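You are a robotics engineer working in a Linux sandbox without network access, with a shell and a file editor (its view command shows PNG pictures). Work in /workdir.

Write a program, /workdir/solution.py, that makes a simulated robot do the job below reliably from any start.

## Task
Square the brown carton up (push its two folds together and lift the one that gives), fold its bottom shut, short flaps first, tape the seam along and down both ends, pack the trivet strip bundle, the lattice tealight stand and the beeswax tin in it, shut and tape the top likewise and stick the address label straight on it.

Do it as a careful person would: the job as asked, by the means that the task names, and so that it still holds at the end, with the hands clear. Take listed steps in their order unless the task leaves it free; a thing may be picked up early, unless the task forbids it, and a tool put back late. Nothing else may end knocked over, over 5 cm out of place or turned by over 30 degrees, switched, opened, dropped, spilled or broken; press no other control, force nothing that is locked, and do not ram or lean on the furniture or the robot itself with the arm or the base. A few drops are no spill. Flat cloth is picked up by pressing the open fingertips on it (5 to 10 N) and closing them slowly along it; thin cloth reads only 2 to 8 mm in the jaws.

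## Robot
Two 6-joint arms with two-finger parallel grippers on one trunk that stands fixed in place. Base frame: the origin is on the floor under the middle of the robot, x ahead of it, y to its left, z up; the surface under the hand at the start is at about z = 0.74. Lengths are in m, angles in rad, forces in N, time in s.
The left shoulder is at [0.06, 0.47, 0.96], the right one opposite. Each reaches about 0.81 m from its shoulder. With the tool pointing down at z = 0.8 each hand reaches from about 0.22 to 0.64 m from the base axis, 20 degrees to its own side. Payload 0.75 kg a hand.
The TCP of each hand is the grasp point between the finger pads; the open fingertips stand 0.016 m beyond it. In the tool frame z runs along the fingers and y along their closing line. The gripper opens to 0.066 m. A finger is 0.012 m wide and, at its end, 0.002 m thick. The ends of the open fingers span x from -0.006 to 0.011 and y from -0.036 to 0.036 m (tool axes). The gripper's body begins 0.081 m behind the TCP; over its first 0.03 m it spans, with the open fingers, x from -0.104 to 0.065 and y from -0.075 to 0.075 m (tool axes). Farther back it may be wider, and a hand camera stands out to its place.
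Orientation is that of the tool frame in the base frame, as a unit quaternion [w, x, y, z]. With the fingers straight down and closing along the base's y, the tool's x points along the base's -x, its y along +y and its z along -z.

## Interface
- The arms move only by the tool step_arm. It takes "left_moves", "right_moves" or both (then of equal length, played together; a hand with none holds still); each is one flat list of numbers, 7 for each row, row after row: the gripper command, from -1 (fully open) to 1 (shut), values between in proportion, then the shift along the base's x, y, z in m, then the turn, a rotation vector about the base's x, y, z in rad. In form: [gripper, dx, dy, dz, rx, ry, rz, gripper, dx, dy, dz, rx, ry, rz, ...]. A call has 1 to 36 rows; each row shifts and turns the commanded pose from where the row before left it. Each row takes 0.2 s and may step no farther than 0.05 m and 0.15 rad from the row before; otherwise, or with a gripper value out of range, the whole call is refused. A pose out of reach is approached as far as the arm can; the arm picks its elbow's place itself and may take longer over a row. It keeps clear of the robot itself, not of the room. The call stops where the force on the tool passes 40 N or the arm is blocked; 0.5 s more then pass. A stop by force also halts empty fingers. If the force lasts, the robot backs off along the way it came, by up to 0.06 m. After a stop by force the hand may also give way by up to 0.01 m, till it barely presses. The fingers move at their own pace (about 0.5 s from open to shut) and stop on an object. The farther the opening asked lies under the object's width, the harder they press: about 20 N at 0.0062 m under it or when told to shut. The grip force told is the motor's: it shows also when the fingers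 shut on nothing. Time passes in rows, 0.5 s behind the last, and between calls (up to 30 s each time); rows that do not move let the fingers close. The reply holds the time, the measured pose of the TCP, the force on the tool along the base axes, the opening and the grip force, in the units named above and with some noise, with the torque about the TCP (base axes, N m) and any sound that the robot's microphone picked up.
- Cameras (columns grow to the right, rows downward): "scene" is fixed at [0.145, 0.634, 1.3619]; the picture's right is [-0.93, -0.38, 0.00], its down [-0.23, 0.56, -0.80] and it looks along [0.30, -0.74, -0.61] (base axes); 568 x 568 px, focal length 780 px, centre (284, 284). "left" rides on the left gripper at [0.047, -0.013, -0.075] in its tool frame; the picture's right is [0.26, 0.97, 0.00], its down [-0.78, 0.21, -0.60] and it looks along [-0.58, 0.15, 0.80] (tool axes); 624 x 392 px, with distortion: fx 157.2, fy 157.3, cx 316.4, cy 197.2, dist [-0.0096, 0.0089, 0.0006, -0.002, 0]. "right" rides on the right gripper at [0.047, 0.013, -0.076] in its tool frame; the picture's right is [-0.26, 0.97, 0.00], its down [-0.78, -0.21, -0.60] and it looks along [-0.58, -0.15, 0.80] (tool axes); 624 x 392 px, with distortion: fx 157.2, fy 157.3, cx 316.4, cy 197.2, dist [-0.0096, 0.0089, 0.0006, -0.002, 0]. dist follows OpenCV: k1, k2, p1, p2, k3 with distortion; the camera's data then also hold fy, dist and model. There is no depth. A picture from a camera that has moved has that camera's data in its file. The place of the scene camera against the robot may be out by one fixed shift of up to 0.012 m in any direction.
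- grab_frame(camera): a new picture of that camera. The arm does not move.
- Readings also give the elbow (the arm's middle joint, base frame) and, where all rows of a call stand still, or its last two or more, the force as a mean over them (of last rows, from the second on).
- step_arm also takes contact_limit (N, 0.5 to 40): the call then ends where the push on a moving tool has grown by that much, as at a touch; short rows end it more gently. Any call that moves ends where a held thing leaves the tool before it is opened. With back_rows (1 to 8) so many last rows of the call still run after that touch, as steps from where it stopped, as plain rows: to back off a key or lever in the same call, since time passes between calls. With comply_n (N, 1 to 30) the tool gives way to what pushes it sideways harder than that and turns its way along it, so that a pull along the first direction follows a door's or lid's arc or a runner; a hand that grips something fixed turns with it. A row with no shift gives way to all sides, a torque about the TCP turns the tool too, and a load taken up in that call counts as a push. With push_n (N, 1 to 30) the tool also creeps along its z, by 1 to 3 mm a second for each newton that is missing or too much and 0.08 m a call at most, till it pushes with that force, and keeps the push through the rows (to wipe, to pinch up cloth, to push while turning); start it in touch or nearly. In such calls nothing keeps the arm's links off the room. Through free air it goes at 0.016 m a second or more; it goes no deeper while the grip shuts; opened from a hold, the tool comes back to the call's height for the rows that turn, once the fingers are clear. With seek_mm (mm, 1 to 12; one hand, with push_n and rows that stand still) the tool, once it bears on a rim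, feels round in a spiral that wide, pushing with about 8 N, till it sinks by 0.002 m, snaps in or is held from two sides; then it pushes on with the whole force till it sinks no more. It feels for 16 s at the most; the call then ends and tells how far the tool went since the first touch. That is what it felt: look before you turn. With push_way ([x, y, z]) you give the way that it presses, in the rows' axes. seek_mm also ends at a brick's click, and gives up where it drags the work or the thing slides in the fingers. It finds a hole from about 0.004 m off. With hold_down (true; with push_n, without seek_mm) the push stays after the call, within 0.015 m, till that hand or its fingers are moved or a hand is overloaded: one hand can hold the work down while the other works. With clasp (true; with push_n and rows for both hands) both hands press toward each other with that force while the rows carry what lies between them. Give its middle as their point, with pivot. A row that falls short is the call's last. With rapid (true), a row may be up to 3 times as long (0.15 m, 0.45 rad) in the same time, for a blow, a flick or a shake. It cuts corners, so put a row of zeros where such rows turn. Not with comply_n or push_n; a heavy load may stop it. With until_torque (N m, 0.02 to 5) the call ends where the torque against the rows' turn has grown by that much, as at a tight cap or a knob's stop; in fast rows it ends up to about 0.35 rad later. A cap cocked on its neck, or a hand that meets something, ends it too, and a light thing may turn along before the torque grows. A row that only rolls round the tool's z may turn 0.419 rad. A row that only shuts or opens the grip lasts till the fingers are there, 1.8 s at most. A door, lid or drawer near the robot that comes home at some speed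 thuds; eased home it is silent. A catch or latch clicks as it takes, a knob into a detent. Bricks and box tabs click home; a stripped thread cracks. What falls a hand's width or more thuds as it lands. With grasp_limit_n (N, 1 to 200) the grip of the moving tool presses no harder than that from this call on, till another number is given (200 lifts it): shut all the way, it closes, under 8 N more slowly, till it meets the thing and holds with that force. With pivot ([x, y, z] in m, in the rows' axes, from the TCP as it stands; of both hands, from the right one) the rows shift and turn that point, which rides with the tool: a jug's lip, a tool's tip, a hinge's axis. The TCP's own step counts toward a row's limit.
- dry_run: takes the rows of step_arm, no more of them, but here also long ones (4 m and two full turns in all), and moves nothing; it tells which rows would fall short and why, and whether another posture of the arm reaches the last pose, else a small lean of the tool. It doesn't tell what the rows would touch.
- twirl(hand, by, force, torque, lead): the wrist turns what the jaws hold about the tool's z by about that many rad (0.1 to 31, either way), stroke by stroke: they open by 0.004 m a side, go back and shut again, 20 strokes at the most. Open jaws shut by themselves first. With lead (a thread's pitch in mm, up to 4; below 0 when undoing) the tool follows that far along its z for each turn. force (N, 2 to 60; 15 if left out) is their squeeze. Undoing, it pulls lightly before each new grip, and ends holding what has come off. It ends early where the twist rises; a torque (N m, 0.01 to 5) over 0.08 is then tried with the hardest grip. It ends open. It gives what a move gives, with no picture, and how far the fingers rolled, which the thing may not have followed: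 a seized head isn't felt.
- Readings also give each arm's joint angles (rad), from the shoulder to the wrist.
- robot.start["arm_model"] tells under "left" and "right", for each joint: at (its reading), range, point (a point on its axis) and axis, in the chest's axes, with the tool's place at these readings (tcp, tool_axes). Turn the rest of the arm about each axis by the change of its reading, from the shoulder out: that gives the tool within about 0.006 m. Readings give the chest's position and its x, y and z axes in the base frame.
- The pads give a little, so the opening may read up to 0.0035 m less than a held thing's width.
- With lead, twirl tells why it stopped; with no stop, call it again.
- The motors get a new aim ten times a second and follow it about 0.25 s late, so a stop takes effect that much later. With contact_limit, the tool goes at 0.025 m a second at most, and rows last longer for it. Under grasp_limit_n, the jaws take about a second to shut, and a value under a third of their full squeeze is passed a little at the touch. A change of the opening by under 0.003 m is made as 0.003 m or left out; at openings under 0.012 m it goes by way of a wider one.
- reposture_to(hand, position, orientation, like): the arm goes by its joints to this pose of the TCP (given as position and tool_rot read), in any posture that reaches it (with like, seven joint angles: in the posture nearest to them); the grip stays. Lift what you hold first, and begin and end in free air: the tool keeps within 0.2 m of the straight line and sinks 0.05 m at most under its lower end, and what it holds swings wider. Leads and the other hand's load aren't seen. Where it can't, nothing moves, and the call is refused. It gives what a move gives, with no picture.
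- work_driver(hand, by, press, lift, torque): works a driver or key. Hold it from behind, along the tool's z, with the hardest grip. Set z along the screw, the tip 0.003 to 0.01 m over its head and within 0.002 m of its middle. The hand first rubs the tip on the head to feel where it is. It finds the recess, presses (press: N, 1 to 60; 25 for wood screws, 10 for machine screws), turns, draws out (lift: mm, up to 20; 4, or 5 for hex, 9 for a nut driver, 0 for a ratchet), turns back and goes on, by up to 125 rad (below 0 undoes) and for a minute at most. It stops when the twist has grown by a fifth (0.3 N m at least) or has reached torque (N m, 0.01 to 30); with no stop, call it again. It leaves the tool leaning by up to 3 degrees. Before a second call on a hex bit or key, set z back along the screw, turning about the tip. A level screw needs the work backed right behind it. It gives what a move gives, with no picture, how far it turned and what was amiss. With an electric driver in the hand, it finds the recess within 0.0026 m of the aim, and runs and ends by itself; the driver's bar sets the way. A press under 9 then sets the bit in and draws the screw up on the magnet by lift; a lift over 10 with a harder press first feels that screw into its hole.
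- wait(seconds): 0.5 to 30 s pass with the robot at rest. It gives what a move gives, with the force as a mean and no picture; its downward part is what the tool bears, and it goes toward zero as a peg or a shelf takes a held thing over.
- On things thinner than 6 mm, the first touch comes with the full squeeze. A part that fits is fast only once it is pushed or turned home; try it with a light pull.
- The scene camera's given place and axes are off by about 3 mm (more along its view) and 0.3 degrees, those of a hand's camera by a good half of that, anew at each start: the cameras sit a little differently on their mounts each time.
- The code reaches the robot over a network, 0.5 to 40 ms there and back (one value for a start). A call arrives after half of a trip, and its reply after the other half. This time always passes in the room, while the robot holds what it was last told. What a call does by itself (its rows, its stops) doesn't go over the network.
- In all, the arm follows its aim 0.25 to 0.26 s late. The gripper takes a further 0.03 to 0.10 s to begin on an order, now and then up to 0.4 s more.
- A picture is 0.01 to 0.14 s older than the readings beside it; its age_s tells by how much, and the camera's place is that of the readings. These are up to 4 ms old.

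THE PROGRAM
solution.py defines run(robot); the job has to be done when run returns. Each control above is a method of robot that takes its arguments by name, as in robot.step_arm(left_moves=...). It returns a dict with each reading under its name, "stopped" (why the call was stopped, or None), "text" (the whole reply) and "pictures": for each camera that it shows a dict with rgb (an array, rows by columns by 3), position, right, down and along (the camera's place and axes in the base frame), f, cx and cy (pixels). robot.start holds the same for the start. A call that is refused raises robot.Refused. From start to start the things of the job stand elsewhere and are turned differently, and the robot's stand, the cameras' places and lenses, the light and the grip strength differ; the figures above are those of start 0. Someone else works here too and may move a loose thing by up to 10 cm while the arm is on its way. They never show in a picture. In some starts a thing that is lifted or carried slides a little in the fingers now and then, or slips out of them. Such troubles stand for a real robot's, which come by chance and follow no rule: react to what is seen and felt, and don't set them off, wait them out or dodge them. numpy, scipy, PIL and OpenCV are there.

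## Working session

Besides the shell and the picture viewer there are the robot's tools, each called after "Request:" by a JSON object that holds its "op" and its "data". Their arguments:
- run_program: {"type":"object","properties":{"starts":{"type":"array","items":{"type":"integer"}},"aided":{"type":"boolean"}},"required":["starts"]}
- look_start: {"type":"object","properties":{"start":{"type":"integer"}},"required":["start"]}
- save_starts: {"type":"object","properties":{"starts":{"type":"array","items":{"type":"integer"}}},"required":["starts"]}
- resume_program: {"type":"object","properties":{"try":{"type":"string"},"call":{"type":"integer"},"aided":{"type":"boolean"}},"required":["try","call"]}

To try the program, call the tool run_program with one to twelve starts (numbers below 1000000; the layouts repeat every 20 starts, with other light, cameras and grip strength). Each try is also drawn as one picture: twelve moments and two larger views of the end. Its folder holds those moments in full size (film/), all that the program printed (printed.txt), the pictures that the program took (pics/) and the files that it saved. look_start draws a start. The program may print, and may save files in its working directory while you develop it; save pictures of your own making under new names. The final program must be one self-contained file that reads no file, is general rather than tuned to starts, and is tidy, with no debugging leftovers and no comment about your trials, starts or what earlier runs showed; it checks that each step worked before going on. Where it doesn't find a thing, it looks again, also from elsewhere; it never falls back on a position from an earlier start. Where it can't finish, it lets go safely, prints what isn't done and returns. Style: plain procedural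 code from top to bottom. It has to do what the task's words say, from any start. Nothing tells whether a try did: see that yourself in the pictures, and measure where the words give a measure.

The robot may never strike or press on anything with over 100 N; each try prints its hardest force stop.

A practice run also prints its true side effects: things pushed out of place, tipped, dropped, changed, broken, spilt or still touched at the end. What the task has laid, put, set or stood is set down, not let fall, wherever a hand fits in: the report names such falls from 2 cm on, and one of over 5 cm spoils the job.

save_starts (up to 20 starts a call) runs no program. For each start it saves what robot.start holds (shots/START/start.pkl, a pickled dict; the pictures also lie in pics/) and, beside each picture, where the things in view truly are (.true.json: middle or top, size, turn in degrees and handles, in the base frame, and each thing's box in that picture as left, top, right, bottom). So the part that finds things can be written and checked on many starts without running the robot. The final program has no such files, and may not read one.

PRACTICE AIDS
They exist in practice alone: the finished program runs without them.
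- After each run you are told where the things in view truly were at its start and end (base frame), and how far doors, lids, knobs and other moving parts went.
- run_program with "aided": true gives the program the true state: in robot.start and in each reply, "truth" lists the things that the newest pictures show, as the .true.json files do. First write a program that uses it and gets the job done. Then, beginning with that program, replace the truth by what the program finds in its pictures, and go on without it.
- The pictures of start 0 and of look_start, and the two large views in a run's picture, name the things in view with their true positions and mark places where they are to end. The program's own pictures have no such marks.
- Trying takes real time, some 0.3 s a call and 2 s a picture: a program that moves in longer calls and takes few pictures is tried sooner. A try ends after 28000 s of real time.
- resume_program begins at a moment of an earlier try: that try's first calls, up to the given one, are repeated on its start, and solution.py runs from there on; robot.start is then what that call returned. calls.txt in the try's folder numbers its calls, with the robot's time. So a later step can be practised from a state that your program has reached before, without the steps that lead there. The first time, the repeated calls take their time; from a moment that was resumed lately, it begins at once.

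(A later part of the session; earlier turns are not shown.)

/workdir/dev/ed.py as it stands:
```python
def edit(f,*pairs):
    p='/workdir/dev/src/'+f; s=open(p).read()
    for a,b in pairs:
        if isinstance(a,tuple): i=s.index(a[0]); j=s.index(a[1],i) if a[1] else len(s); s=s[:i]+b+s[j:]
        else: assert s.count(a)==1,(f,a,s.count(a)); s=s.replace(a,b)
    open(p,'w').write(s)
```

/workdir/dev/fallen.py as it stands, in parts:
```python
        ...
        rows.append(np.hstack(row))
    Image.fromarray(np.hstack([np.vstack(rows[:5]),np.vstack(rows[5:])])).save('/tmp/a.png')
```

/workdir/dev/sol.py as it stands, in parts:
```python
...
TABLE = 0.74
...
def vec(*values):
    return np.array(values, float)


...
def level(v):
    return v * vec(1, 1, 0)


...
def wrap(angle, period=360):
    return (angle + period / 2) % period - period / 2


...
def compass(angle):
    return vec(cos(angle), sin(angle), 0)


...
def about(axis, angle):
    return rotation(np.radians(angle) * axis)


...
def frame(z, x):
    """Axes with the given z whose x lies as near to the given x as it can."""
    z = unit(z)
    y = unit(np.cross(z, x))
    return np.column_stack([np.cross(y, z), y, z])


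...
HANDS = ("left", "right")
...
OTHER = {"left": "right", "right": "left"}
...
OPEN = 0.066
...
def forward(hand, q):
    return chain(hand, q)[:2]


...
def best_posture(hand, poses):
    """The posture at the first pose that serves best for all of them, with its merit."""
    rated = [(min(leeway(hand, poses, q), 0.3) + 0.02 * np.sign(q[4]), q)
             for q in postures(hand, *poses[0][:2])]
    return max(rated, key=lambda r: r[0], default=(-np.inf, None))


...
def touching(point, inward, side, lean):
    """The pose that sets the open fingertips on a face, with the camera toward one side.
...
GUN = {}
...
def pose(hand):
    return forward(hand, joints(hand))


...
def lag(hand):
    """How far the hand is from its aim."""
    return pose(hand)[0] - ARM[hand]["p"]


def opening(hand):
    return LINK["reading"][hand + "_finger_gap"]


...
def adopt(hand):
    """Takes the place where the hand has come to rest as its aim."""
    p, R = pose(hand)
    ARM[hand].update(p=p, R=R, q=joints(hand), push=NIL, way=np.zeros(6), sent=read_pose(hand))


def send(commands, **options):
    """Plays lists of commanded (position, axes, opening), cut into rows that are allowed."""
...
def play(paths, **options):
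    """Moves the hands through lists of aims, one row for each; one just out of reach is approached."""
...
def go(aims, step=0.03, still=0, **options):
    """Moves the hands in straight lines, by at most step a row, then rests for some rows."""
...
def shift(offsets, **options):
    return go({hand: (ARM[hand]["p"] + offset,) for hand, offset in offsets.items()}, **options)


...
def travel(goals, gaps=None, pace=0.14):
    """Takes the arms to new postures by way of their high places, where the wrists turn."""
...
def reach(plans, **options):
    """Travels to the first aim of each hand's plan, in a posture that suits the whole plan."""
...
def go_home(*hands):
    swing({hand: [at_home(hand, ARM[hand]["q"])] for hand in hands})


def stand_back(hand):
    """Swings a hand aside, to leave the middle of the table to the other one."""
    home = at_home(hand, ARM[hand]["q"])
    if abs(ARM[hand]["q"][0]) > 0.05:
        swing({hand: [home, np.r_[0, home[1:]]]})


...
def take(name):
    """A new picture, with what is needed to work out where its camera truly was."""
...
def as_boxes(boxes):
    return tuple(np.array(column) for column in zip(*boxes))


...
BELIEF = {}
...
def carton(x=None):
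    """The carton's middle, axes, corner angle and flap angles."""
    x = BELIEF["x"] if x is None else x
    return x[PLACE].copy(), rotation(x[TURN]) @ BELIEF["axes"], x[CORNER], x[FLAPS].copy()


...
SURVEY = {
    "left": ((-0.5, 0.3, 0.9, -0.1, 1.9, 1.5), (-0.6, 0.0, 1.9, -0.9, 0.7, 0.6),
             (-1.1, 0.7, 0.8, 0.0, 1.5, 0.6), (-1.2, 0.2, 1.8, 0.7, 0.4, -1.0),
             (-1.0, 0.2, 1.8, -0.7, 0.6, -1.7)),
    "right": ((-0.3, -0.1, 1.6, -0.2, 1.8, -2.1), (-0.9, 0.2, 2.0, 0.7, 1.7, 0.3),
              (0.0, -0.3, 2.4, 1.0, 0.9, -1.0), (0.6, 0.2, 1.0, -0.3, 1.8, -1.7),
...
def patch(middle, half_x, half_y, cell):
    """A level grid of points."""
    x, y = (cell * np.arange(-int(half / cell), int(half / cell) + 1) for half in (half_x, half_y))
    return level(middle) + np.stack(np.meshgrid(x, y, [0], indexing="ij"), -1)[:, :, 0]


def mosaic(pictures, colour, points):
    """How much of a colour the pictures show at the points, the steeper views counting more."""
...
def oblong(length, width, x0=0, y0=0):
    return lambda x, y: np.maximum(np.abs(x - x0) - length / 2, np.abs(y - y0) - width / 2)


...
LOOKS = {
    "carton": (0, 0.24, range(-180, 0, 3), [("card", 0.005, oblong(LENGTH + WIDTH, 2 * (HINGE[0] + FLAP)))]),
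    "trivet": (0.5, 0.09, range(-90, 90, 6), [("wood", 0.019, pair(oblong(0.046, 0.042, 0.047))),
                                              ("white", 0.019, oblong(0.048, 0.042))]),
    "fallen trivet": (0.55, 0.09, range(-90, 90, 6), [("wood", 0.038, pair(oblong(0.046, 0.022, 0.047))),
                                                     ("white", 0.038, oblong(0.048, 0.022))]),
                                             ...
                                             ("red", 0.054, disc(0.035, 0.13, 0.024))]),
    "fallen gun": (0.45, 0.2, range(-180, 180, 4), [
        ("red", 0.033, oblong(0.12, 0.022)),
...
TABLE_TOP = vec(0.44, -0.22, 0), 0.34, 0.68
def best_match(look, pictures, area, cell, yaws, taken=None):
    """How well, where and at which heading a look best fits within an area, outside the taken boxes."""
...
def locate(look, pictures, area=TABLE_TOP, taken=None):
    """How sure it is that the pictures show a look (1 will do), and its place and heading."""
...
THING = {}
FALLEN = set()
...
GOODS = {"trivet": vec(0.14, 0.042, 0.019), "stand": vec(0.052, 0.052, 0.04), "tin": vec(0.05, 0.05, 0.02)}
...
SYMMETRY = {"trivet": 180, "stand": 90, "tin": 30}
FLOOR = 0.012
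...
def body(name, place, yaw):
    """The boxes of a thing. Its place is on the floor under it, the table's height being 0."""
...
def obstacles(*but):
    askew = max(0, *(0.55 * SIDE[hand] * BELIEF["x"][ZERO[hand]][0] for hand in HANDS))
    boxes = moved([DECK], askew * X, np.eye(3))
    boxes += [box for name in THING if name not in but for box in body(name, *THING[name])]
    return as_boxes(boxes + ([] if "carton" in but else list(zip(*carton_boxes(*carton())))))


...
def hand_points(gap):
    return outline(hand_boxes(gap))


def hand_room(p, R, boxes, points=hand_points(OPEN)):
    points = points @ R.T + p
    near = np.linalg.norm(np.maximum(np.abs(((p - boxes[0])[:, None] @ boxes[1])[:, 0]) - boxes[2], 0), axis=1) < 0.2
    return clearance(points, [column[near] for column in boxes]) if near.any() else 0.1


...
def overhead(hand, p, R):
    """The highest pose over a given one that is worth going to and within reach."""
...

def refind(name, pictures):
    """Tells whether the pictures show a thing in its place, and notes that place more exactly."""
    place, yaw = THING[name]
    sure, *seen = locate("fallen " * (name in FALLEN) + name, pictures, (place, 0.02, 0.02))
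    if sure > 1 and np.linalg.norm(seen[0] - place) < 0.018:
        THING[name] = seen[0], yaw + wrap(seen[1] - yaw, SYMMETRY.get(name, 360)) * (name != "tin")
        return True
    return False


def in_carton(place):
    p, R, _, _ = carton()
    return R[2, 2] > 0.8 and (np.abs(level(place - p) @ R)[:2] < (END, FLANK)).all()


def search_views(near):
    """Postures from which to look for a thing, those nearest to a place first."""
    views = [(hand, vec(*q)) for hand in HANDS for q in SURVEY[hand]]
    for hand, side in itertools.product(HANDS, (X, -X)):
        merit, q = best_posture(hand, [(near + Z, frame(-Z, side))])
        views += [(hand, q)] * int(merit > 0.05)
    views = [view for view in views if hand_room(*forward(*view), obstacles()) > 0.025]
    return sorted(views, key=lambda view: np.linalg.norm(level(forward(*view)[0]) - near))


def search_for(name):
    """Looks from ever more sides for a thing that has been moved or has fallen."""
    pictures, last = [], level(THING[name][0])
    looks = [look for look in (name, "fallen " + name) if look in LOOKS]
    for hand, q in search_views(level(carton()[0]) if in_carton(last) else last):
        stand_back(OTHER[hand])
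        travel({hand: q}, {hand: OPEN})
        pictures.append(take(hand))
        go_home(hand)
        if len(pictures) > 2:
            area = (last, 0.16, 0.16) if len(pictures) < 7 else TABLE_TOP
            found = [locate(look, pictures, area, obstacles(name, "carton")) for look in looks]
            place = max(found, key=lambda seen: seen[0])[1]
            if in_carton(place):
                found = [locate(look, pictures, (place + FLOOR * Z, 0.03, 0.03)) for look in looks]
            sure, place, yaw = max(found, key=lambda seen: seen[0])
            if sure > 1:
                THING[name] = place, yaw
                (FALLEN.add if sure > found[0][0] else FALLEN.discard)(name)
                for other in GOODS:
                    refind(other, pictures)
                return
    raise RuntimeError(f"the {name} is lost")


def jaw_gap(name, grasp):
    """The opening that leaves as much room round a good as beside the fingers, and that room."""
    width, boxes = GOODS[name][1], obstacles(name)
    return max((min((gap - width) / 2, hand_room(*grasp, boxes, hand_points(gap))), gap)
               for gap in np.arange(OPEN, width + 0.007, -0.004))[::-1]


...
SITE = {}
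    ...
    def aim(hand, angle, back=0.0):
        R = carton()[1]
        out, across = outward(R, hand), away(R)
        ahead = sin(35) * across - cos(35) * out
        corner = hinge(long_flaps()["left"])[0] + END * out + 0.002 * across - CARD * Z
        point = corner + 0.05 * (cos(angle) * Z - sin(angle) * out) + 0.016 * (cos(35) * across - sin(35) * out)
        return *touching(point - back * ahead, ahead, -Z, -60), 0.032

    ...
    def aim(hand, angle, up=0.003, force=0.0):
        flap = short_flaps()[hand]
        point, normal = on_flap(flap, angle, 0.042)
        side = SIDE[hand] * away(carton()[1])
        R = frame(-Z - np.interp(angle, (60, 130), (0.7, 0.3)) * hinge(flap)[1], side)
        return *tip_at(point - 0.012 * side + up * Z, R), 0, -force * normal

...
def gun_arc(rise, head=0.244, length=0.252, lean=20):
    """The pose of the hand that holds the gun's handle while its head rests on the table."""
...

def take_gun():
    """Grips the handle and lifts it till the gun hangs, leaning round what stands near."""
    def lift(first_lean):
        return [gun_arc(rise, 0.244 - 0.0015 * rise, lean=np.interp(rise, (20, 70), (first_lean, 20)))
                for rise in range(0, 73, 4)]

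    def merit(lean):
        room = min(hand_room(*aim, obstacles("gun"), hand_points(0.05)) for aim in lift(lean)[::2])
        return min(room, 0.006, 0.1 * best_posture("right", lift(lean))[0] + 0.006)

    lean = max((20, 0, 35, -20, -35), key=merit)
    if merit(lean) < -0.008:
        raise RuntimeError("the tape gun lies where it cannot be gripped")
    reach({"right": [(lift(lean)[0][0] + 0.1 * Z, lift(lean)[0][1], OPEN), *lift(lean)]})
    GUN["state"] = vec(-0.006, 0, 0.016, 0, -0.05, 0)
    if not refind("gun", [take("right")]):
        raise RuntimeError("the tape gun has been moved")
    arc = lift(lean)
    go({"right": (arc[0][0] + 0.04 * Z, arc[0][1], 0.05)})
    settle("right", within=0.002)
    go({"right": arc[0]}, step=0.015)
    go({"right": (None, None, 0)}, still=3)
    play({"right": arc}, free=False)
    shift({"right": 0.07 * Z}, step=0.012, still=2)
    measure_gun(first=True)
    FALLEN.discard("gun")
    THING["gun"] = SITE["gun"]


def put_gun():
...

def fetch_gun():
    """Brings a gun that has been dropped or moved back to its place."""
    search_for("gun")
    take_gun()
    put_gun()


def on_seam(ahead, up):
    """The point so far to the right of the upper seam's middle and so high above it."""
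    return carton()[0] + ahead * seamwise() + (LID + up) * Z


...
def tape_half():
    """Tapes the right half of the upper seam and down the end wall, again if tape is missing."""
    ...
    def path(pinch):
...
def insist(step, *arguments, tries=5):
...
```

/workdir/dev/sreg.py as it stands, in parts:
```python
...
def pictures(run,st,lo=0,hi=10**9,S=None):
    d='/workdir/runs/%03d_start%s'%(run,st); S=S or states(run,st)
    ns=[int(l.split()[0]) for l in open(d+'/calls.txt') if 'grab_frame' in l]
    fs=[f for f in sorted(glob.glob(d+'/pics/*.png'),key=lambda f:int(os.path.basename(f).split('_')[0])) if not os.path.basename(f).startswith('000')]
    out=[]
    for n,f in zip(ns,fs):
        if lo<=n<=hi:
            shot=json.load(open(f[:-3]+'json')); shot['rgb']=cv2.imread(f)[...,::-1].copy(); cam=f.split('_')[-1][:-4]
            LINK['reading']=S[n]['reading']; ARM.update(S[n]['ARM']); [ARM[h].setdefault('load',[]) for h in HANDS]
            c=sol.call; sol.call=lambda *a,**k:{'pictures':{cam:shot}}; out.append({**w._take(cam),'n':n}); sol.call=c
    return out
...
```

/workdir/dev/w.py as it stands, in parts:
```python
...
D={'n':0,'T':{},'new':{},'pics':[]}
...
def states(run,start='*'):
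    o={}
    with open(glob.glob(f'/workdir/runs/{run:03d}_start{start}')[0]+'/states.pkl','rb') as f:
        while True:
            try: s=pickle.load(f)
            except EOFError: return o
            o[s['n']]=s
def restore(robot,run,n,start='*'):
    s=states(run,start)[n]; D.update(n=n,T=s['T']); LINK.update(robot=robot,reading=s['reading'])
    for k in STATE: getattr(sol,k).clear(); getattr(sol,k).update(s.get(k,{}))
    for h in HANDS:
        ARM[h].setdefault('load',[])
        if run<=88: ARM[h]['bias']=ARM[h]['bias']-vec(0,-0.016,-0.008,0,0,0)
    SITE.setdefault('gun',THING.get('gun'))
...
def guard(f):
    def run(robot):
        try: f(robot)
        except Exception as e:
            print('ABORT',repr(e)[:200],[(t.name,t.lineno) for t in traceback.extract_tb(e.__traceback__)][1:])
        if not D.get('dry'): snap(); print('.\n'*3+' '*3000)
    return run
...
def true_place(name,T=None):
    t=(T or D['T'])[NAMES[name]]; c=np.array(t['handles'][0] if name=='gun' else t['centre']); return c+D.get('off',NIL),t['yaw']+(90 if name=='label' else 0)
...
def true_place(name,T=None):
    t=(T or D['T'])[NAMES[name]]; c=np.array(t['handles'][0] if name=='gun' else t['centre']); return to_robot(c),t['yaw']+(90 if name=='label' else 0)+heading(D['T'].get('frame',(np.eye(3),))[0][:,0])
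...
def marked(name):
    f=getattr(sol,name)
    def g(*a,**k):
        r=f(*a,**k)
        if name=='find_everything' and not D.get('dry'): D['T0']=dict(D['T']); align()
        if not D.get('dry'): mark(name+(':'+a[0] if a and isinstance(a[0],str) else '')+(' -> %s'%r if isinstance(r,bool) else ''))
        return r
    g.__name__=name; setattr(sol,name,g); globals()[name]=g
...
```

```bash
cd /workdir && dev/f 98 52 | grep MARK | awk '{printf "%s:%s ", $2, $(NF-2)}'; echo; sed -n 520,535p dev/sol.py; cat > /tmp/e2.py <<'EOF'
import sys; sys.path.insert(0,'/workdir/dev')
from ed import edit
edit('h_tape.py',
(('def take_gun():','    GUN["state"] = vec(-0.006'),'''def gun_lift(first_lean):
    return [gun_arc(rise, 0.244 - 0.0015 * rise, lean=np.interp(rise, (20, 70), (first_lean, 20)))
            for rise in range(0, 73, 4)]


def gun_lean():
    """The room, and the lean of the hand, with which the handle is best gripped and lifted."""
    def room(arc):
        head = as_boxes(body("gun", *THING["gun"])[1:])
        return min(*(hand_room(*aim, obstacles("gun"), hand_points(0.05)) for aim in arc[::2]),
                   hand_room(*arc[0], head, hand_points(0.05)), 0.006, 0.1 * best_posture("right", arc)[0] + 0.006)

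    return max(((room(gun_lift(lean)), lean) for lean in (20, 0, 35, -20)), key=lambda rated: rated[0])


def take_gun():
    """Grips the handle and lifts it till the gun hangs."""
    room, lean = gun_lean()
    if room < -0.008:
        raise RuntimeError("the tape gun lies where it cannot be gripped")
    arc = gun_lift(lean)
    reach({"right": [(arc[0][0] + 0.1 * Z, arc[0][1], OPEN), *arc]})
    GUN["state"] = vec(-0.006'''),
('    arc = lift(lean)\n','    arc = gun_lift(lean)\n'),
(('def fetch_gun():','def on_seam'),'''def roll_top(place, yaw):
    return place + about(Z, yaw) @ vec(0.13, -0.024 if "gun" in FALLEN else 0.024, TABLE + 0.058)


def drag_gun():
    """Slides the gun, under fingertips that press on its roll, toward a free part of the table."""
    start, boxes = roll_top(*THING["gun"]), obstacles("gun")
    way = level(vec(0.42, min(SITE["gun"][0][1], -0.52), 0) - start)
    way *= min(1, 0.2 / np.linalg.norm(way))
    plans = [(hand, [(*touching(start + t * way, -Z, compass(side), lean), 0.03) for t in np.linspace(0, 1, 16)])
             for hand in HANDS[::-1] for lean in (0, 20, -20) for side in range(0, 360, 30)]
    hand, aims = max(plans, key=lambda plan: min(
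        0.01, 0.1 * best_posture(*plan)[0], *(hand_room(*aim[:2], boxes) for aim in plan[1][::5])))
    stand_back(OTHER[hand])
    reach({hand: [(*overhead(hand, *aims[0][:2]), OPEN)] + aims})
    go({hand: (aims[0][0] + 0.015 * Z, *aims[0][1:])})
    go({hand: (*aims[0], -4 * Z)}, step=0.006, free=False)
    play({hand: [(point + lag(hand) * Z, *rest, -10 * Z) for point, *rest in aims[:1] + aims]}, free=False)
    shift({hand: 0.01 * Z}, step=0.006, free=False)
    go({hand: (*overhead(hand, *aims[-1][:2]), OPEN)})
    go_home(hand)
    THING["gun"] = THING["gun"][0] + way, THING["gun"][1]


def fetch_gun():
    """Brings a gun that has been dropped or moved back to its place."""
    search_for("gun")
    for _ in range(3):
        if gun_lean()[0] < 0.002:
            drag_gun()
            search_for("gun")
    take_gun()
    put_gun()


def on_seam'''))
EOF
sed -n 1,30p dev/ed.py
```

```text
find_everything:28 carry:tin:45 make_room:45 drag:63 open_folds:94 roll_over:115 start_short_flaps:125 crease_short_flaps:138 turn_carton:149 crease_long_flaps:169 turn_carton:180 tape_half:233 turn_carton:245 turn_carton:256 tape_half:307 roll_over:328 roll_over:346 turn_carton:346 splay:376 carry:trivet:377 carry:trivet:391 carry:trivet:414 carry:tin:431 carry:stand:431 carry:stand:446 carry:stand:468 unsplay:492 crease_short_flaps:504 turn_carton:515 crease_long_flaps:535 turn_carton:546 tape_half:597 turn_carton:610 turn_carton:621 tape_half:675 take_label:692 stick_label:710 
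    middles, axes, halves = boxes
    origin = -np.einsum("kij,ki->kj", axes, middles)[:, None]
    rays = points @ axes + 1e-12
    halves = np.maximum(halves - 0.0004, 1e-5)[:, None]
    a, b = (-halves - origin) / rays, (halves - origin) / rays
    enter, leave = np.minimum(a, b).max(-1), np.maximum(a, b).min(-1)
    return ((enter < leave) & (enter < 0.999) & (leave > 0)).any(0)


DECK = vec(0, 0, 0.815), np.eye(3), vec(0.175, 0.6, 0.02)
FINGER = ((0.004, 0.012, 0.010, 0.0035), (-0.021, 0.013, 0.017, 0.007), (-0.046, 0.012, 0.023, 0.0095),
          (-0.07, 0.012, 0.025, 0.012))
BODY = [(vec(0, 0, -0.098), vec(0.022, 0.075, 0.017)), (vec(0.045, 0, -0.1), vec(0.02, 0.035, 0.022)),
        (vec(-0.05, 0, -0.135), vec(0.054, 0.035, 0.03)), (vec(0, 0, -0.165), vec(0.04, 0.04, 0.05))]


def edit(f,*pairs):
    p='/workdir/dev/src/'+f; s=open(p).read()
    for a,b in pairs:
        if isinstance(a,tuple): i=s.index(a[0]); j=s.index(a[1],i) if a[1] else len(s); s=s[:i]+b+s[j:]
        else: assert s.count(a)==1,(f,a,s.count(a)); s=s.replace(a,b)
    open(p,'w').write(s)
```

```bash
cd /workdir && python3 - <<'EOF'
s=open('/tmp/e2.py').read()
s=s.replace("""*arc]})\n    GUN["state"] = vec(-0.006'''""","""*arc]})\n'''""").replace("\n\n\ndef on_seam'''","\n\n\n'''")
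exec(s)
EOF
dev/build; grep -n "def take_gun" -A26 dev/sol.py | head -40; cat >> dev/w.py <<'EOF'

def drop_after(rows,hand='right',gap=0.034):
    """dev: opens the hand after so many rows of holding the gun, as a stand-in for a slip"""
    f=sol.send; st={'k':rows}
    def g(commands,**kw):
        if GUN and hand in commands and commands[hand][0][2]==0 and 0.012<opening(hand)<0.024:
            n=len(commands[hand])
            if st['k']<n:
                sol.send=f; k=st['k']; c={h:v[:k+1] for h,v in commands.items()}
                c={h:v+[(*v[-1][:2],gap if h==hand else v[-1][2])]*3+[v[-1]]*3 for h,v in c.items()}
                try: f(c)
                except RuntimeError: pass
                for h in commands: adopt(h)
                print('DROP',rows,[t.name for t in traceback.extract_stack() if t.name in('take_gun','tape_along','tape_down','put_gun','tape_half')][-1],'row',k,'of',n,'call',D['n'],'at',pose(hand)[0].round(2)); raise RuntimeError('test drop')
            st['k']-=n
        return f(commands,**kw)
    sol.send=g
    return lambda:setattr(sol,'send',f)
def gun_truth(tag=''):
    T={}
    for c in ('right','left','scene'): T.update(take(c)['truth'])
    g=T.get('red tape gun'); print('   gun',tag,g and (np.round(g['handles'][0],3),g['yaw'],'tilt',g['tilt'],'mid',g['centre']))
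marked('drag_gun'); marked('take_gun'); marked('put_gun')
_lg=sol.let_go
def dlg():
    _lg()
    if not D.get('dry') and GUN: gun_truth()
sol.let_go=dlg
def drop_trials(counts):
    for k in counts:
        undo=drop_after(k)
        try: insist(tape_once) 
        except RuntimeError as e: print('FAILED',k,e); return
        finally: undo()
def tape_once():
    if sol.send.__name__=='g': tape_half()
EOF
cat > solution.py <<'EOF'
import sys; sys.path.insert(0,'/workdir/dev')
from w import *
def main(robot):
    restore(robot,98,180,52); D['loud']=0
    drop_trials([120,45,150,75,30,100,175,60,200,15])
run=guard(main)
EOF
python3 - <<'EOF'
import re
L=open('/workdir/runs/098_start52/calls.txt').read().split('\n')
print([l for l in L[185:234]][::4])
EOF
```

```text
1829:def take_gun():
1830-    """Grips the handle and lifts it till the gun hangs."""
1831-    room, lean = gun_lean()
1832-    if room < -0.008:
1833-        raise RuntimeError("the tape gun lies where it cannot be gripped")
1834-    arc = gun_lift(lean)
1835-    reach({"right": [(arc[0][0] + 0.1 * Z, arc[0][1], OPEN), *arc]})
1836-    GUN["state"] = vec(-0.006, 0, 0.016, 0, -0.05, 0)
1837-    if not refind("gun", [take("right")]):
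1838-        raise RuntimeError("the tape gun has been moved")
1839-    arc = gun_lift(lean)
1840-    go({"right": (arc[0][0] + 0.04 * Z, arc[0][1], 0.05)})
1841-    settle("right", within=0.002)
1842-    go({"right": arc[0]}, step=0.015)
1843-    go({"right": (None, None, 0)}, still=3)
1844-    play({"right": arc}, free=False)
1845-    shift({"right": 0.07 * Z}, step=0.012, still=2)
1846-    measure_gun(first=True)
1847-    FALLEN.discard("gun")
1848-    THING["gun"] = SITE["gun"]
1849-
1850-
1851-def put_gun():
1852-    p, R = in_hand(GUN["state"])
1853-    arc = [gun_arc(rise, 0.244, (p + R @ ROLLER)[2] + 0.01, 20 + rise / 6) for rise in range(76, -1, -4)]
1854-    over = postures("right", drawn_in(arc[0][0]) + 0.04 * Z, arc[0][1])[int(ARM["right"]["q"][4] < 0)]
1855-    swing({"right": [over]}, pace=0.1)
['186 415.5 s step_arm', '190 421.3 s step_arm', '194 425.8 s step_arm', '198 433.5 s step_arm', '202 439.8 s step_arm', '206 450.4 s step_arm', '210 455.6 s step_arm', '214 459.1 s step_arm', '218 462.6 s step_arm', '222 465.6 s grab_frame', '226 473.7 s step_arm', '230 479.6 s step_arm', '234 494.8 s step_arm']
```

Request:
{"op": "resume_program", "data": {"try": "098_start52", "call": 180, "aided": true}}

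```text
start 52: the program ran to its end; ended at 990 s after 310 calls; force stops 1, the hardest at 40 N; side effects: none; picture: runs/099_start52/film.png
truly, at the start (base frame, m): trivet strip bundle middle [0.266, 0.237, 0.749], turned 9.0 degrees; brown carton inside top [0.321, -0.133, 0.813], turned -100.0 degrees; lattice tealight stand middle [0.446, 0.078, 0.76], turned -22.0 degrees; beeswax tin middle [0.318, 0.063, 0.75], turned 94.0 degrees; address label middle [0.44, 0.2, 0.815], turned -90.0 degrees; brown carton back wall middle [0.341, -0.279, 0.751], turned to 178.0 degrees (shut 90.0, open 0.0); brown carton left wall middle [0.37, -0.106, 0.748], turned to 2.0 degrees (shut 90.0, open 0.0); brown carton front top flap middle [0.45, -0.156, 0.742], turned to 0.0 degrees (shut 90.0, open 0.0); brown carton back top flap middle [0.426, -0.294, 0.751], turned to 0.0 degrees (shut 90.0, open 0.0); brown carton left top flap middle [0.452, -0.12, 0.748], turned to 0.0 degrees (shut 90.0, open 0.0); brown carton front bottom flap middle [0.279, -0.126, 0.742], turned to 0.0 degrees (shut 90.0, open 0.0); brown carton back bottom flap middle [0.256, -0.264, 0.751], turned to 0.0 degrees (shut 90.0, open 0.0); brown carton left bottom flap middle [0.289, -0.092, 0.748], turned to 0.0 degrees (shut 90.0, open 0.0); leaflet middle [0.654, -0.17, 0.873], turned -90.0 degrees; label feeder middle [0.466, 0.2, 0.777], turned -90.0 degrees; red tape gun middle [0.369, -0.506, 0.769], turned 10.0 degrees
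truly, at the end (base frame, m): brown carton middle [0.401, -0.163, 0.861], turned 95.0 degrees; trivet strip bundle middle [0.266, 0.237, 0.749], turned 9.0 degrees; brown carton inside top [0.33, -0.169, 0.906], turned 95.0 degrees; lattice tealight stand middle [0.446, 0.078, 0.76], turned -22.0 degrees; beeswax tin middle [0.281, 0.071, 0.75], turned 63.0 degrees; address label middle [0.44, 0.2, 0.815], turned -90.0 degrees; brown carton left wall middle [0.338, -0.274, 0.861], turned to 88.6 degrees (shut 90.0, open 0.0); red tape gun middle [0.468, -0.432, 0.767], turned -90.0 degrees; brown carton left top flap middle [0.338, -0.274, 0.779], turned to -0.0 degrees (shut 90.0, open 0.0); brown carton left bottom flap middle [0.336, -0.238, 0.908], turned to 90.0 degrees (shut 90.0, open 0.0); brown carton front top flap middle [0.4, -0.163, 0.775], turned to 1.4 degrees (shut 90.0, open 0.0); brown carton front bottom flap middle [0.366, -0.166, 0.912], turned to 90.3 degrees (shut 90.0, open 0.0); leaflet middle [0.654, -0.17, 0.873], turned -90.0 degrees; brown carton back bottom flap middle [0.293, -0.169, 0.912], turned to 90.3 degrees (shut 90.0, open 0.0); brown carton back wall middle [0.258, -0.172, 0.861], turned to 91.3 degrees (shut 90.0, open 0.0); brown carton right bottom flap middle [0.323, -0.096, 0.908], turned to 90.0 degrees (shut 90.0, open 0.0)
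truly, parts that move: brown carton back wall turns from 90 (shut) to 0 (open) degrees: 178 at the start, 45 to 178 on the way, 91.3 at the end; brown carton left wall turns from 90 (shut) to 0 (open) degrees: 2 at the start, 2 to 135 on the way, 88.6 at the end; brown carton front top flap turns from 90 (shut) to 0 (open) degrees: 0 at the start, 0 to 2.1 on the way, 1.4 at the end; brown carton back top flap turns from 90 (shut) to 0 (open) degrees: 0 at the start, -0.7 to 1 on the way, 0 at the end; brown carton left top flap turns from 90 (shut) to 0 (open) degrees: 0 at the start, 0 to 0 on the way, -0 at the end; brown carton front bottom flap turns from 90 (shut) to 0 (open) degrees: 0 at the start, -1.1 to 90.4 on the way, 90.3 at the end; brown carton back bottom flap turns from 90 (shut) to 0 (open) degrees: 0 at the start, -1 to 90.3 on the way, 90.3 at the end; brown carton left bottom flap turns from 90 (shut) to 0 (open) degrees: 0 at the start, 0 to 139.7 on the way, 90 at the end
```

```bash
cd /workdir && dev/f 99 52 | cut -c1-190
```

```text
MARK take_gun call 197 t 430.5
DROP 120 tape_down row 1 of 3 call 222 at [0.34 -0.51 0.97]
Trying again as test drop.
 RETRY at call 222 ['tape_half' 1994 'tape_down' 1965 'go' 333 'play' 323 'follow' 297]
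 STOP 223 step_arm None ['right hand out of reach approached as far as the arm can: row 13 row 13: joint 5 at its end 1 is at the shoulder; short by 0.006 m and 0.017 rad
MARK put_gun call 229 t 482.8
MARK recover call 240 t 498.8
MARK take_gun call 257 t 528.8
DROP 45 tape_along row 10 of 11 call 260 at [0.32 -0.23 1.21]
Trying again as test drop.
 RETRY at call 260 ['tape_half' 1993 'tape_along' 1937 'go' 333 'play' 323 'follow' 297]
MARK put_gun call 267 t 553.2
MARK recover call 278 t 568.7
Trying again as the tape gun has been moved.
 RETRY at call 289 ['tape_half' 1990 'take_gun' 1838]
 gun [0.316 -0.536 0.769] 13.0 'tilt' 0 'mid' [0.403 -0.499 0.769]
MARK search_for:gun call 313 t 630.5
 found gun [0.314 -0.534 0 ] 13 truly [0.315 -0.535 0.769] 13 0
MARK take_gun call 321 t 651.9
MARK put_gun call 327 t 664.2
MARK fetch_gun call 327 t 664.2
MARK recover call 327 t 664.2
MARK take_gun call 344 t 688.6
 STOP 353 step_arm stopped in row 8 left hand: the force on the tool passed its limit at 40 N the readings are from after the stop; the commanded pose is now the measured
DROP 150 tape_along row 6 of 7 call 353 at [0.34 -0.37 1.18]
Trying again as test drop.
 RETRY at call 353 ['tape_half' 1993 'tape_along' 1945 'go' 333 'play' 323 'follow' 297]
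MARK put_gun call 360 t 722.2
MARK recover call 371 t 739.5
Trying again as the tape gun has been moved.
 RETRY at call 382 ['tape_half' 1990 'take_gun' 1838]
 gun [0.485 -0.338 0.761] -90.0 'tilt' 176 'mid' [0.468 -0.432 0.767]
MARK search_for:gun call 406 t 800.6
 found gun [0.421 -0.429 0 ] -39 FALLEN truly [0.484 -0.337 0.761] -90 176
Trying again as the tape gun has been moved.
 RETRY at call 409 ['recover' 2256 'fetch_gun' 1895 'take_gun' 1838]
 gun [0.485 -0.338 0.761] -90.0 'tilt' 176 'mid' [0.468 -0.432 0.767]
MARK search_for:gun call 434 t 864.6
 found gun [0.482 -0.337 0 ] -90 FALLEN truly [0.484 -0.337 0.761] -90 176
Trying again as the tape gun has been moved.
 RETRY at call 436 ['recover' 2256 'fetch_gun' 1895 'take_gun' 1838]
 gun [0.485 -0.338 0.761] -90.0 'tilt' 176 'mid' [0.468 -0.432 0.767]
MARK search_for:gun call 461 t 922.7
 found gun [0.482 -0.337 0 ] -92 FALLEN truly [0.484 -0.337 0.761] -90 176
Trying again as the tape gun has been moved.
 RETRY at call 463 ['recover' 2256 'fetch_gun' 1895 'take_gun' 1838]
 gun [0.485 -0.338 0.761] -90.0 'tilt' 176 'mid' [0.468 -0.432 0.767]
MARK search_for:gun call 488 t 981.0
 found gun [0.483 -0.337 0 ] -92 FALLEN truly [0.484 -0.337 0.761] -90 176
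FAILED 75 the tape gun has been moved
```

View /workdir/runs/099_start52/film.png

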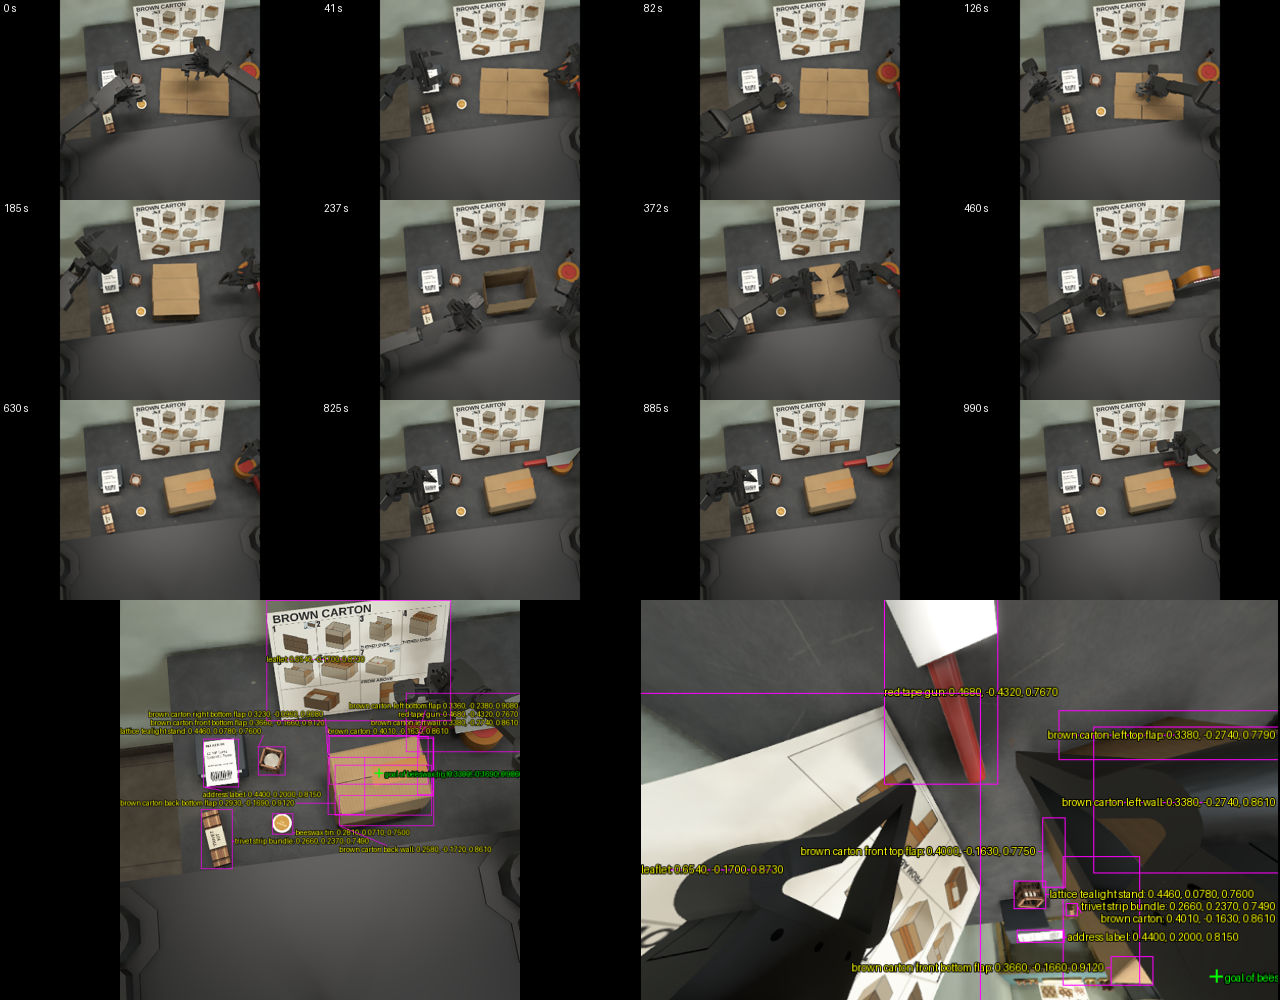

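```bash
cd /workdir && head -3 runs/099_start52/calls.txt; ls runs/099_start52/pics | head -4; cat > /tmp/t6.py <<'EOF'
import sys; sys.path.insert(0,'/workdir/dev')
from sreg import *
from PIL import Image
S=states(99,52)
def st(n):
    s=S[n]; BELIEF.update(s['BELIEF']); THING.clear(); THING.update(s['THING']); D['T']=s['T']
rows=[]
for lo,hi in ((396,406),(424,434)):
    st(hi); P=pictures(99,52,lo,hi,S); print([p['n'] for p in P]); c,yaw=true_place('gun')
    for look in ('gun','fallen gun'):
        s,p,y=locate(look,P,(level(c),0.16,0.16),obstacles('gun','carton')); print(look,round(s,2),p.round(3),y)
        m,p,y=best_match(look,P,(level(c),0.006,0.006),0.002,[-90]); print('   true',round(m/LOOKS[look][0],2))
    g=patch(level(c)+vec(0,-0.08,0),0.18,0.18,0.0012)+(TABLE+0.035)*Z
    im=np.dstack([mosaic(P,k,g) for k in ('red','card','white')])[::-1,::-1]*255
    rows.append(np.hstack([cv2.resize(im.astype('u1'),(250,250))]+[cv2.resize(p['rgb'],(398,250)) for p in P[:3]]))
Image.fromarray(np.vstack(rows)).save('/tmp/a.png')
EOF
python3 /tmp/t6.py
```

```text
1 3.8 s step_arm
2 6.7 s step_arm
3 6.7 s grab_frame
214_right.json
214_right.png
218_left.json
218_left.png
[]
gun 0.0 [-0.082 -0.903  0.   ] 182
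   true 0.0
fallen gun 0.0 [-0.082 -0.903  0.   ] 182
   true 0.0
[]
gun 0.0 [-0.082 -0.903  0.   ] 182
   true 0.0
fallen gun 0.0 [-0.082 -0.903  0.   ] 182
   true 0.0
```

```bash
cd /workdir && sed -i 's/    for n,f in zip(ns,fs):/    for n,f in zip(ns[len(ns)-len(fs):],fs):/' dev/sreg.py && python3 /tmp/t6.py
```

```text
[396, 399, 402, 405]
gun 0.98 [ 0.469 -0.335  0.   ] -108
   true 0.64
fallen gun 1.51 [ 0.481 -0.321  0.   ] -85
   true 1.49
[424, 427, 430, 433]
gun 0.83 [ 0.481 -0.332  0.   ] 90
   true 0.83
fallen gun 1.84 [ 0.482 -0.337  0.   ] -90
   true 1.85
```

View /tmp/a.png

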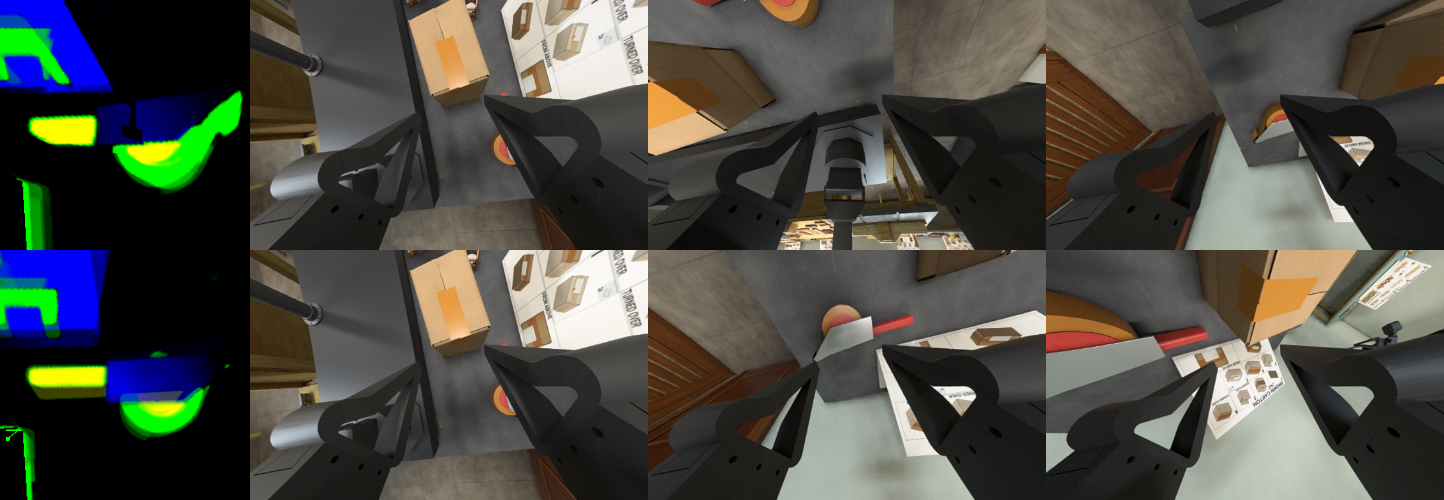

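```bash
cd /workdir && cat > /tmp/e3.py <<'EOF'
import sys; sys.path.insert(0,'/workdir/dev')
from ed import edit
edit('e_carry.py',
(('def refind(','def in_carton'),'''def refind(name, pictures, look=None):
    """Tells whether the pictures show a thing in its place, and notes that place more exactly."""
    place, yaw = THING[name]
    sure, *seen = locate(look or "fallen " * (name in FALLEN) + name, pictures, (place, 0.02, 0.02))
    if sure > 1 and np.linalg.norm(seen[0] - place) < 0.018:
        THING[name] = seen[0], yaw + wrap(seen[1] - yaw, SYMMETRY.get(name, 180)) * (name != "tin")
        return True
    return False


'''),
(('def search_views','def jaw_gap'),'''def search_views(near):
    """Postures from which to look for a thing, those nearest to a place first."""
    views = [(hand, q) for hand in HANDS for q in SURVEY[hand]]
    for hand, side in itertools.product(HANDS, (X, -X)):
        merit, q = best_posture(hand, [((level(carton()[0]) if in_carton(near) else near) + Z, frame(-Z, side))])
        if merit > 0.05:
            views.append((hand, tuple(q)))
    views = [view for view in views if hand_room(*forward(*view), obstacles()) > 0.025]
    return sorted(views, key=lambda view: np.linalg.norm(level(forward(*view)[0]) - near))


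def identify(name, pictures, area):
    """How sure the best match of a thing is, its place and heading, and whether it has fallen over."""
    def best(*arguments):
        return max(((*locate(look, pictures, *arguments), look != name)
                    for look in (name, "fallen " + name) if look in LOOKS), key=lambda seen: seen[0])

    seen = best(area, obstacles(name, "carton"))
    return best((seen[1] + FLOOR * Z, 0.03, 0.03)) if in_carton(seen[1]) else seen


def search_for(name):
    """Looks from ever more sides for a thing that has been moved or has fallen, the last time from close by."""
    pictures, near = {}, level(THING[name][0])
    for area in [(near, 0.16, 0.16)] * 2 * (name != "gun") + [TABLE_TOP] * 4:
        for hand, q in [view for view in search_views(near) if view not in pictures][:3]:
            stand_back(OTHER[hand])
            travel({hand: vec(*q)}, {hand: OPEN})
            pictures[hand, q] = take(hand)
            go_home(hand)
        sure, place, yaw, fallen = identify(name, pictures.values(), area)
        if sure > 1 and np.linalg.norm(level(place) - near) < 0.08:
            THING[name] = place, yaw
            (FALLEN.add if fallen else FALLEN.discard)(name)
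            for other in GOODS:
                refind(other, pictures.values())
            return
        if sure > 0.7:
            near = level(place)
    raise RuntimeError(f"the {name} is lost")


'''))
edit('d_find.py',('''    "fallen gun": (0.45''','''    "handle": (0.5, 0.08, range(-90, 90, 4), [("red", 0.033, oblong(0.12, 0.022))]),
    "fallen gun": (0.45'''))
edit('h_tape.py',('refind("gun", [take("right")])','refind("gun", [take("right")], "handle" if "gun" in FALLEN else "gun")'))
EOF
python3 /tmp/e3.py; dev/build; sed -i 's/gap if h==hand else v\[-1\]\[2\])\]\*3/gap if h==hand else v[-1][2])]*7/' dev/w.py; cat > /tmp/t7.py <<'EOF'
import sys; sys.path.insert(0,'/workdir/dev')
from sreg import *
S=states(99,52)
for n in (409,436,463):
    s=S[n]; BELIEF.update(s['BELIEF']); THING.clear(); THING.update(s['THING']); D['T']=s['T']; P=pictures(99,52,n,n,S); c,yaw=true_place('gun'); print(c.round(3),round(yaw),THING['gun'],locate('handle',P,(THING['gun'][0],0.02,0.02)))
EOF
python3 /tmp/t7.py; grep -n "search_views\|search_for" dev/*.py | grep -v "^dev/sol.py" | head
```

```text
[ 0.484 -0.337  0.761] -90 (array([ 0.4205, -0.4293,  0.    ]), np.int64(-39)) (np.float64(0.5990252056937094), array([ 0.4315, -0.4503,  0.    ]), np.int64(-87))
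[ 0.484 -0.337  0.761] -90 (array([ 0.4815, -0.3371,  0.    ]), np.int64(-90)) (np.float64(1.715225585618811), array([ 0.4825, -0.3311,  0.    ]), np.int64(-89))
[ 0.484 -0.337  0.761] -90 (array([ 0.4824, -0.3375,  0.    ]), np.int64(-92)) (np.float64(1.7162928670798796), array([ 0.4834, -0.3365,  0.    ]), np.int64(-89))
dev/w.py:117:for _n in 'find_everything make_room drag open_folds roll_over start_short_flaps crease_short_flaps turn_carton crease_long_flaps tape_half splay carry search_for unsplay take_label stick_label fetch_gun recover'.split(): marked(_n)
dev/w.py:147:_sf=sol.search_for
dev/w.py:150:sol.search_for=dsf
```

Request:
{"op": "resume_program", "data": {"try": "098_start52", "call": 180, "aided": true}}

```text
start 52: the program ran to its end; ended at 1375 s after 372 calls; force stops 2, the hardest at 48 N; side effects: order gun is still touched; picture: runs/100_start52/film.png
truly, at the start (base frame, m): trivet strip bundle middle [0.266, 0.237, 0.749], turned 9.0 degrees; brown carton inside top [0.321, -0.133, 0.813], turned -100.0 degrees; lattice tealight stand middle [0.446, 0.078, 0.76], turned -22.0 degrees; beeswax tin middle [0.318, 0.063, 0.75], turned 94.0 degrees; address label middle [0.44, 0.2, 0.815], turned -90.0 degrees; brown carton back wall middle [0.341, -0.279, 0.751], turned to 178.0 degrees (shut 90.0, open 0.0); brown carton left wall middle [0.37, -0.106, 0.748], turned to 2.0 degrees (shut 90.0, open 0.0); brown carton front top flap middle [0.45, -0.156, 0.742], turned to 0.0 degrees (shut 90.0, open 0.0); brown carton back top flap middle [0.426, -0.294, 0.751], turned to 0.0 degrees (shut 90.0, open 0.0); brown carton left top flap middle [0.452, -0.12, 0.748], turned to 0.0 degrees (shut 90.0, open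 0.0); brown carton front bottom flap middle [0.279, -0.126, 0.742], turned to 0.0 degrees (shut 90.0, open 0.0); brown carton back bottom flap middle [0.256, -0.264, 0.751], turned to 0.0 degrees (shut 90.0, open 0.0); brown carton left bottom flap middle [0.289, -0.092, 0.748], turned to 0.0 degrees (shut 90.0, open 0.0); leaflet middle [0.654, -0.17, 0.873], turned -90.0 degrees; label feeder middle [0.466, 0.2, 0.777], turned -90.0 degrees; red tape gun middle [0.369, -0.506, 0.769], turned 10.0 degrees
truly, at the end (base frame, m): brown carton middle [0.347, -0.429, 0.861], turned 70.0 degrees; trivet strip bundle middle [0.184, 0.225, 0.749], turned -65.0 degrees; brown carton inside top [0.279, -0.404, 0.906], turned 70.0 degrees; lattice tealight stand middle [0.467, 0.097, 0.76], turned -18.0 degrees; beeswax tin middle [0.229, 0.0, 0.75], turned 29.0 degrees; address label middle [0.441, 0.199, 0.815], turned -89.0 degrees; brown carton left bottom flap middle [0.256, -0.47, 0.908], turned to 90.2 degrees (shut 90.0, open 0.0); brown carton left wall middle [0.243, -0.503, 0.861], turned to 88.6 degrees (shut 90.0, open 0.0); brown carton front bottom flap middle [0.313, -0.417, 0.912], turned to 90.4 degrees (shut 90.0, open 0.0); red tape gun middle [0.407, -0.519, 0.839], turned 7.0 degrees; brown carton left top flap middle [0.243, -0.503, 0.779], turned to 0.0 degrees (shut 90.0, open 0.0); brown carton back bottom flap middle [0.247, -0.389, 0.912], turned to 90.4 degrees (shut 90.0, open 0.0); brown carton front top flap middle [0.347, -0.429, 0.775], turned to 0.1 degrees (shut 90.0, open 0.0); brown carton back wall middle [0.213, -0.377, 0.861], turned to 91.4 degrees (shut 90.0, open 0.0); brown carton right bottom flap middle [0.304, -0.336, 0.908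], turned to 90.2 degrees (shut 90.0, open 0.0); brown carton back top flap middle [0.214, -0.377, 0.775], turned to 1.4 degrees (shut 90.0, open 0.0)
truly, parts that move: brown carton back wall turns from 90 (shut) to 0 (open) degrees: 178 at the start, 91.4 to 178 on the way, 91.4 at the end; brown carton left wall turns from 90 (shut) to 0 (open) degrees: 2 at the start, 2 to 88.6 on the way, 88.6 at the end; brown carton front top flap turns from 90 (shut) to 0 (open) degrees: 0 at the start, -0.5 to 2.3 on the way, 0.1 at the end; brown carton back top flap turns from 90 (shut) to 0 (open) degrees: 0 at the start, -0.7 to 2.2 on the way, 1.4 at the end; brown carton left top flap turns from 90 (shut) to 0 (open) degrees: 0 at the start, 0 to 0 on the way, 0 at the end; brown carton front bottom flap turns from 90 (shut) to 0 (open) degrees: 0 at the start, 0 to 90.5 on the way, 90.4 at the end; brown carton back bottom flap turns from 90 (shut) to 0 (open) degrees: 0 at the start, 0 to 90.5 on the way, 90.4 at the end; brown carton left bottom flap turns from 90 (shut) to 0 (open) degrees: 0 at the start, 0 to 92.5 on the way, 90.2 at the end
```

```bash
cd /workdir && dev/f 100 52 | grep -v "Trying again as test\|MARK search_for\|MARK fetch" | cut -c1-190
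```

```text
MARK take_gun call 197 t 430.4
DROP 120 tape_down row 0 of 9 call 222 at [0.34 -0.52 0.96]
 RETRY at call 222 ['tape_half' 2002 'tape_down' 1976 'go' 333 'play' 323 'follow' 297]
MARK put_gun call 229 t 483.7
MARK recover call 240 t 499.3
MARK take_gun call 257 t 529.1
DROP 45 tape_along row 10 of 11 call 260 at [0.32 -0.23 1.21]
 RETRY at call 260 ['tape_half' 2001 'tape_along' 1945 'go' 333 'play' 323 'follow' 297]
 gun [0.366 -0.078 1.047] -105.0 'tilt' 90 'mid' [0.346 -0.153 0.991]
Trying again as the gun is lost.
 RETRY at call 315 ['recover' 2264 'fetch_gun' 1898 'search_for' 1235]
 gun [0.328 -0.015 1.047] -110.0 'tilt' 90 'mid' [0.301 -0.087 0.991]
Trying again as the gun is lost.
 RETRY at call 371 ['recover' 2264 'fetch_gun' 1898 'search_for' 1235]
 gun [0.328 -0.022 1.047] -112.0 'tilt' 90 'mid' [0.299 -0.093 0.991]
 found gun [0.28 0.205 0 ] 59 FALLEN truly [0.278 0.203 0.761] 60 176
 STOP 421 step_arm stopped in row 15 left hand: the force on the tool passed its limit at 41 N the readings are from after the stop; the commanded pose is now the measure
Trying again as a move was cut short stopped in row 15 left hand: the force on the tool passed its limit at 41 N the readings are from after the stop; the commanded pose 
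 RETRY at call 421 ['recover' 2264 'fetch_gun' 1901 'drag_gun' 1889 'play' 323 'follow' 297 'send' 266]
 gun [0.383 0.053 0.761] 112.0 'tilt' 176 'mid' [0.364 0.146 0.767]
 found gun [0.384 0.048 0 ] 112 FALLEN truly [0.381 0.054 0.761] 112 176
MARK drag_gun call 473 t 1125.8
 found gun [0.5 -0.058 0 ] 158 FALLEN truly [0.498 -0.057 0.766] 161 178
MARK drag_gun call 501 t 1212.7
 found gun [0.499 -0.058 0 ] 158 FALLEN truly [0.498 -0.057 0.766] 161 178
MARK drag_gun call 529 t 1306.8
 found gun [0.509 -0.248 0 ] 157 FALLEN truly [0.508 -0.247 0.769] 160 180
gun n=548 h [14 0 28] swing -11 twist -0 err [7 -3 -8]
MARK take_gun call 548 t 1362.5
 STOP 552 step_arm stopped in row 15 right hand: the force on the tool passed its limit at 48 N the readings are from after the stop; the commanded pose is now the measur
FAILED 45 a move was cut short stopped in row 15 right hand: the force on the tool passed its limit at 48 N the readings are from after the stop; the commanded pose is no
```

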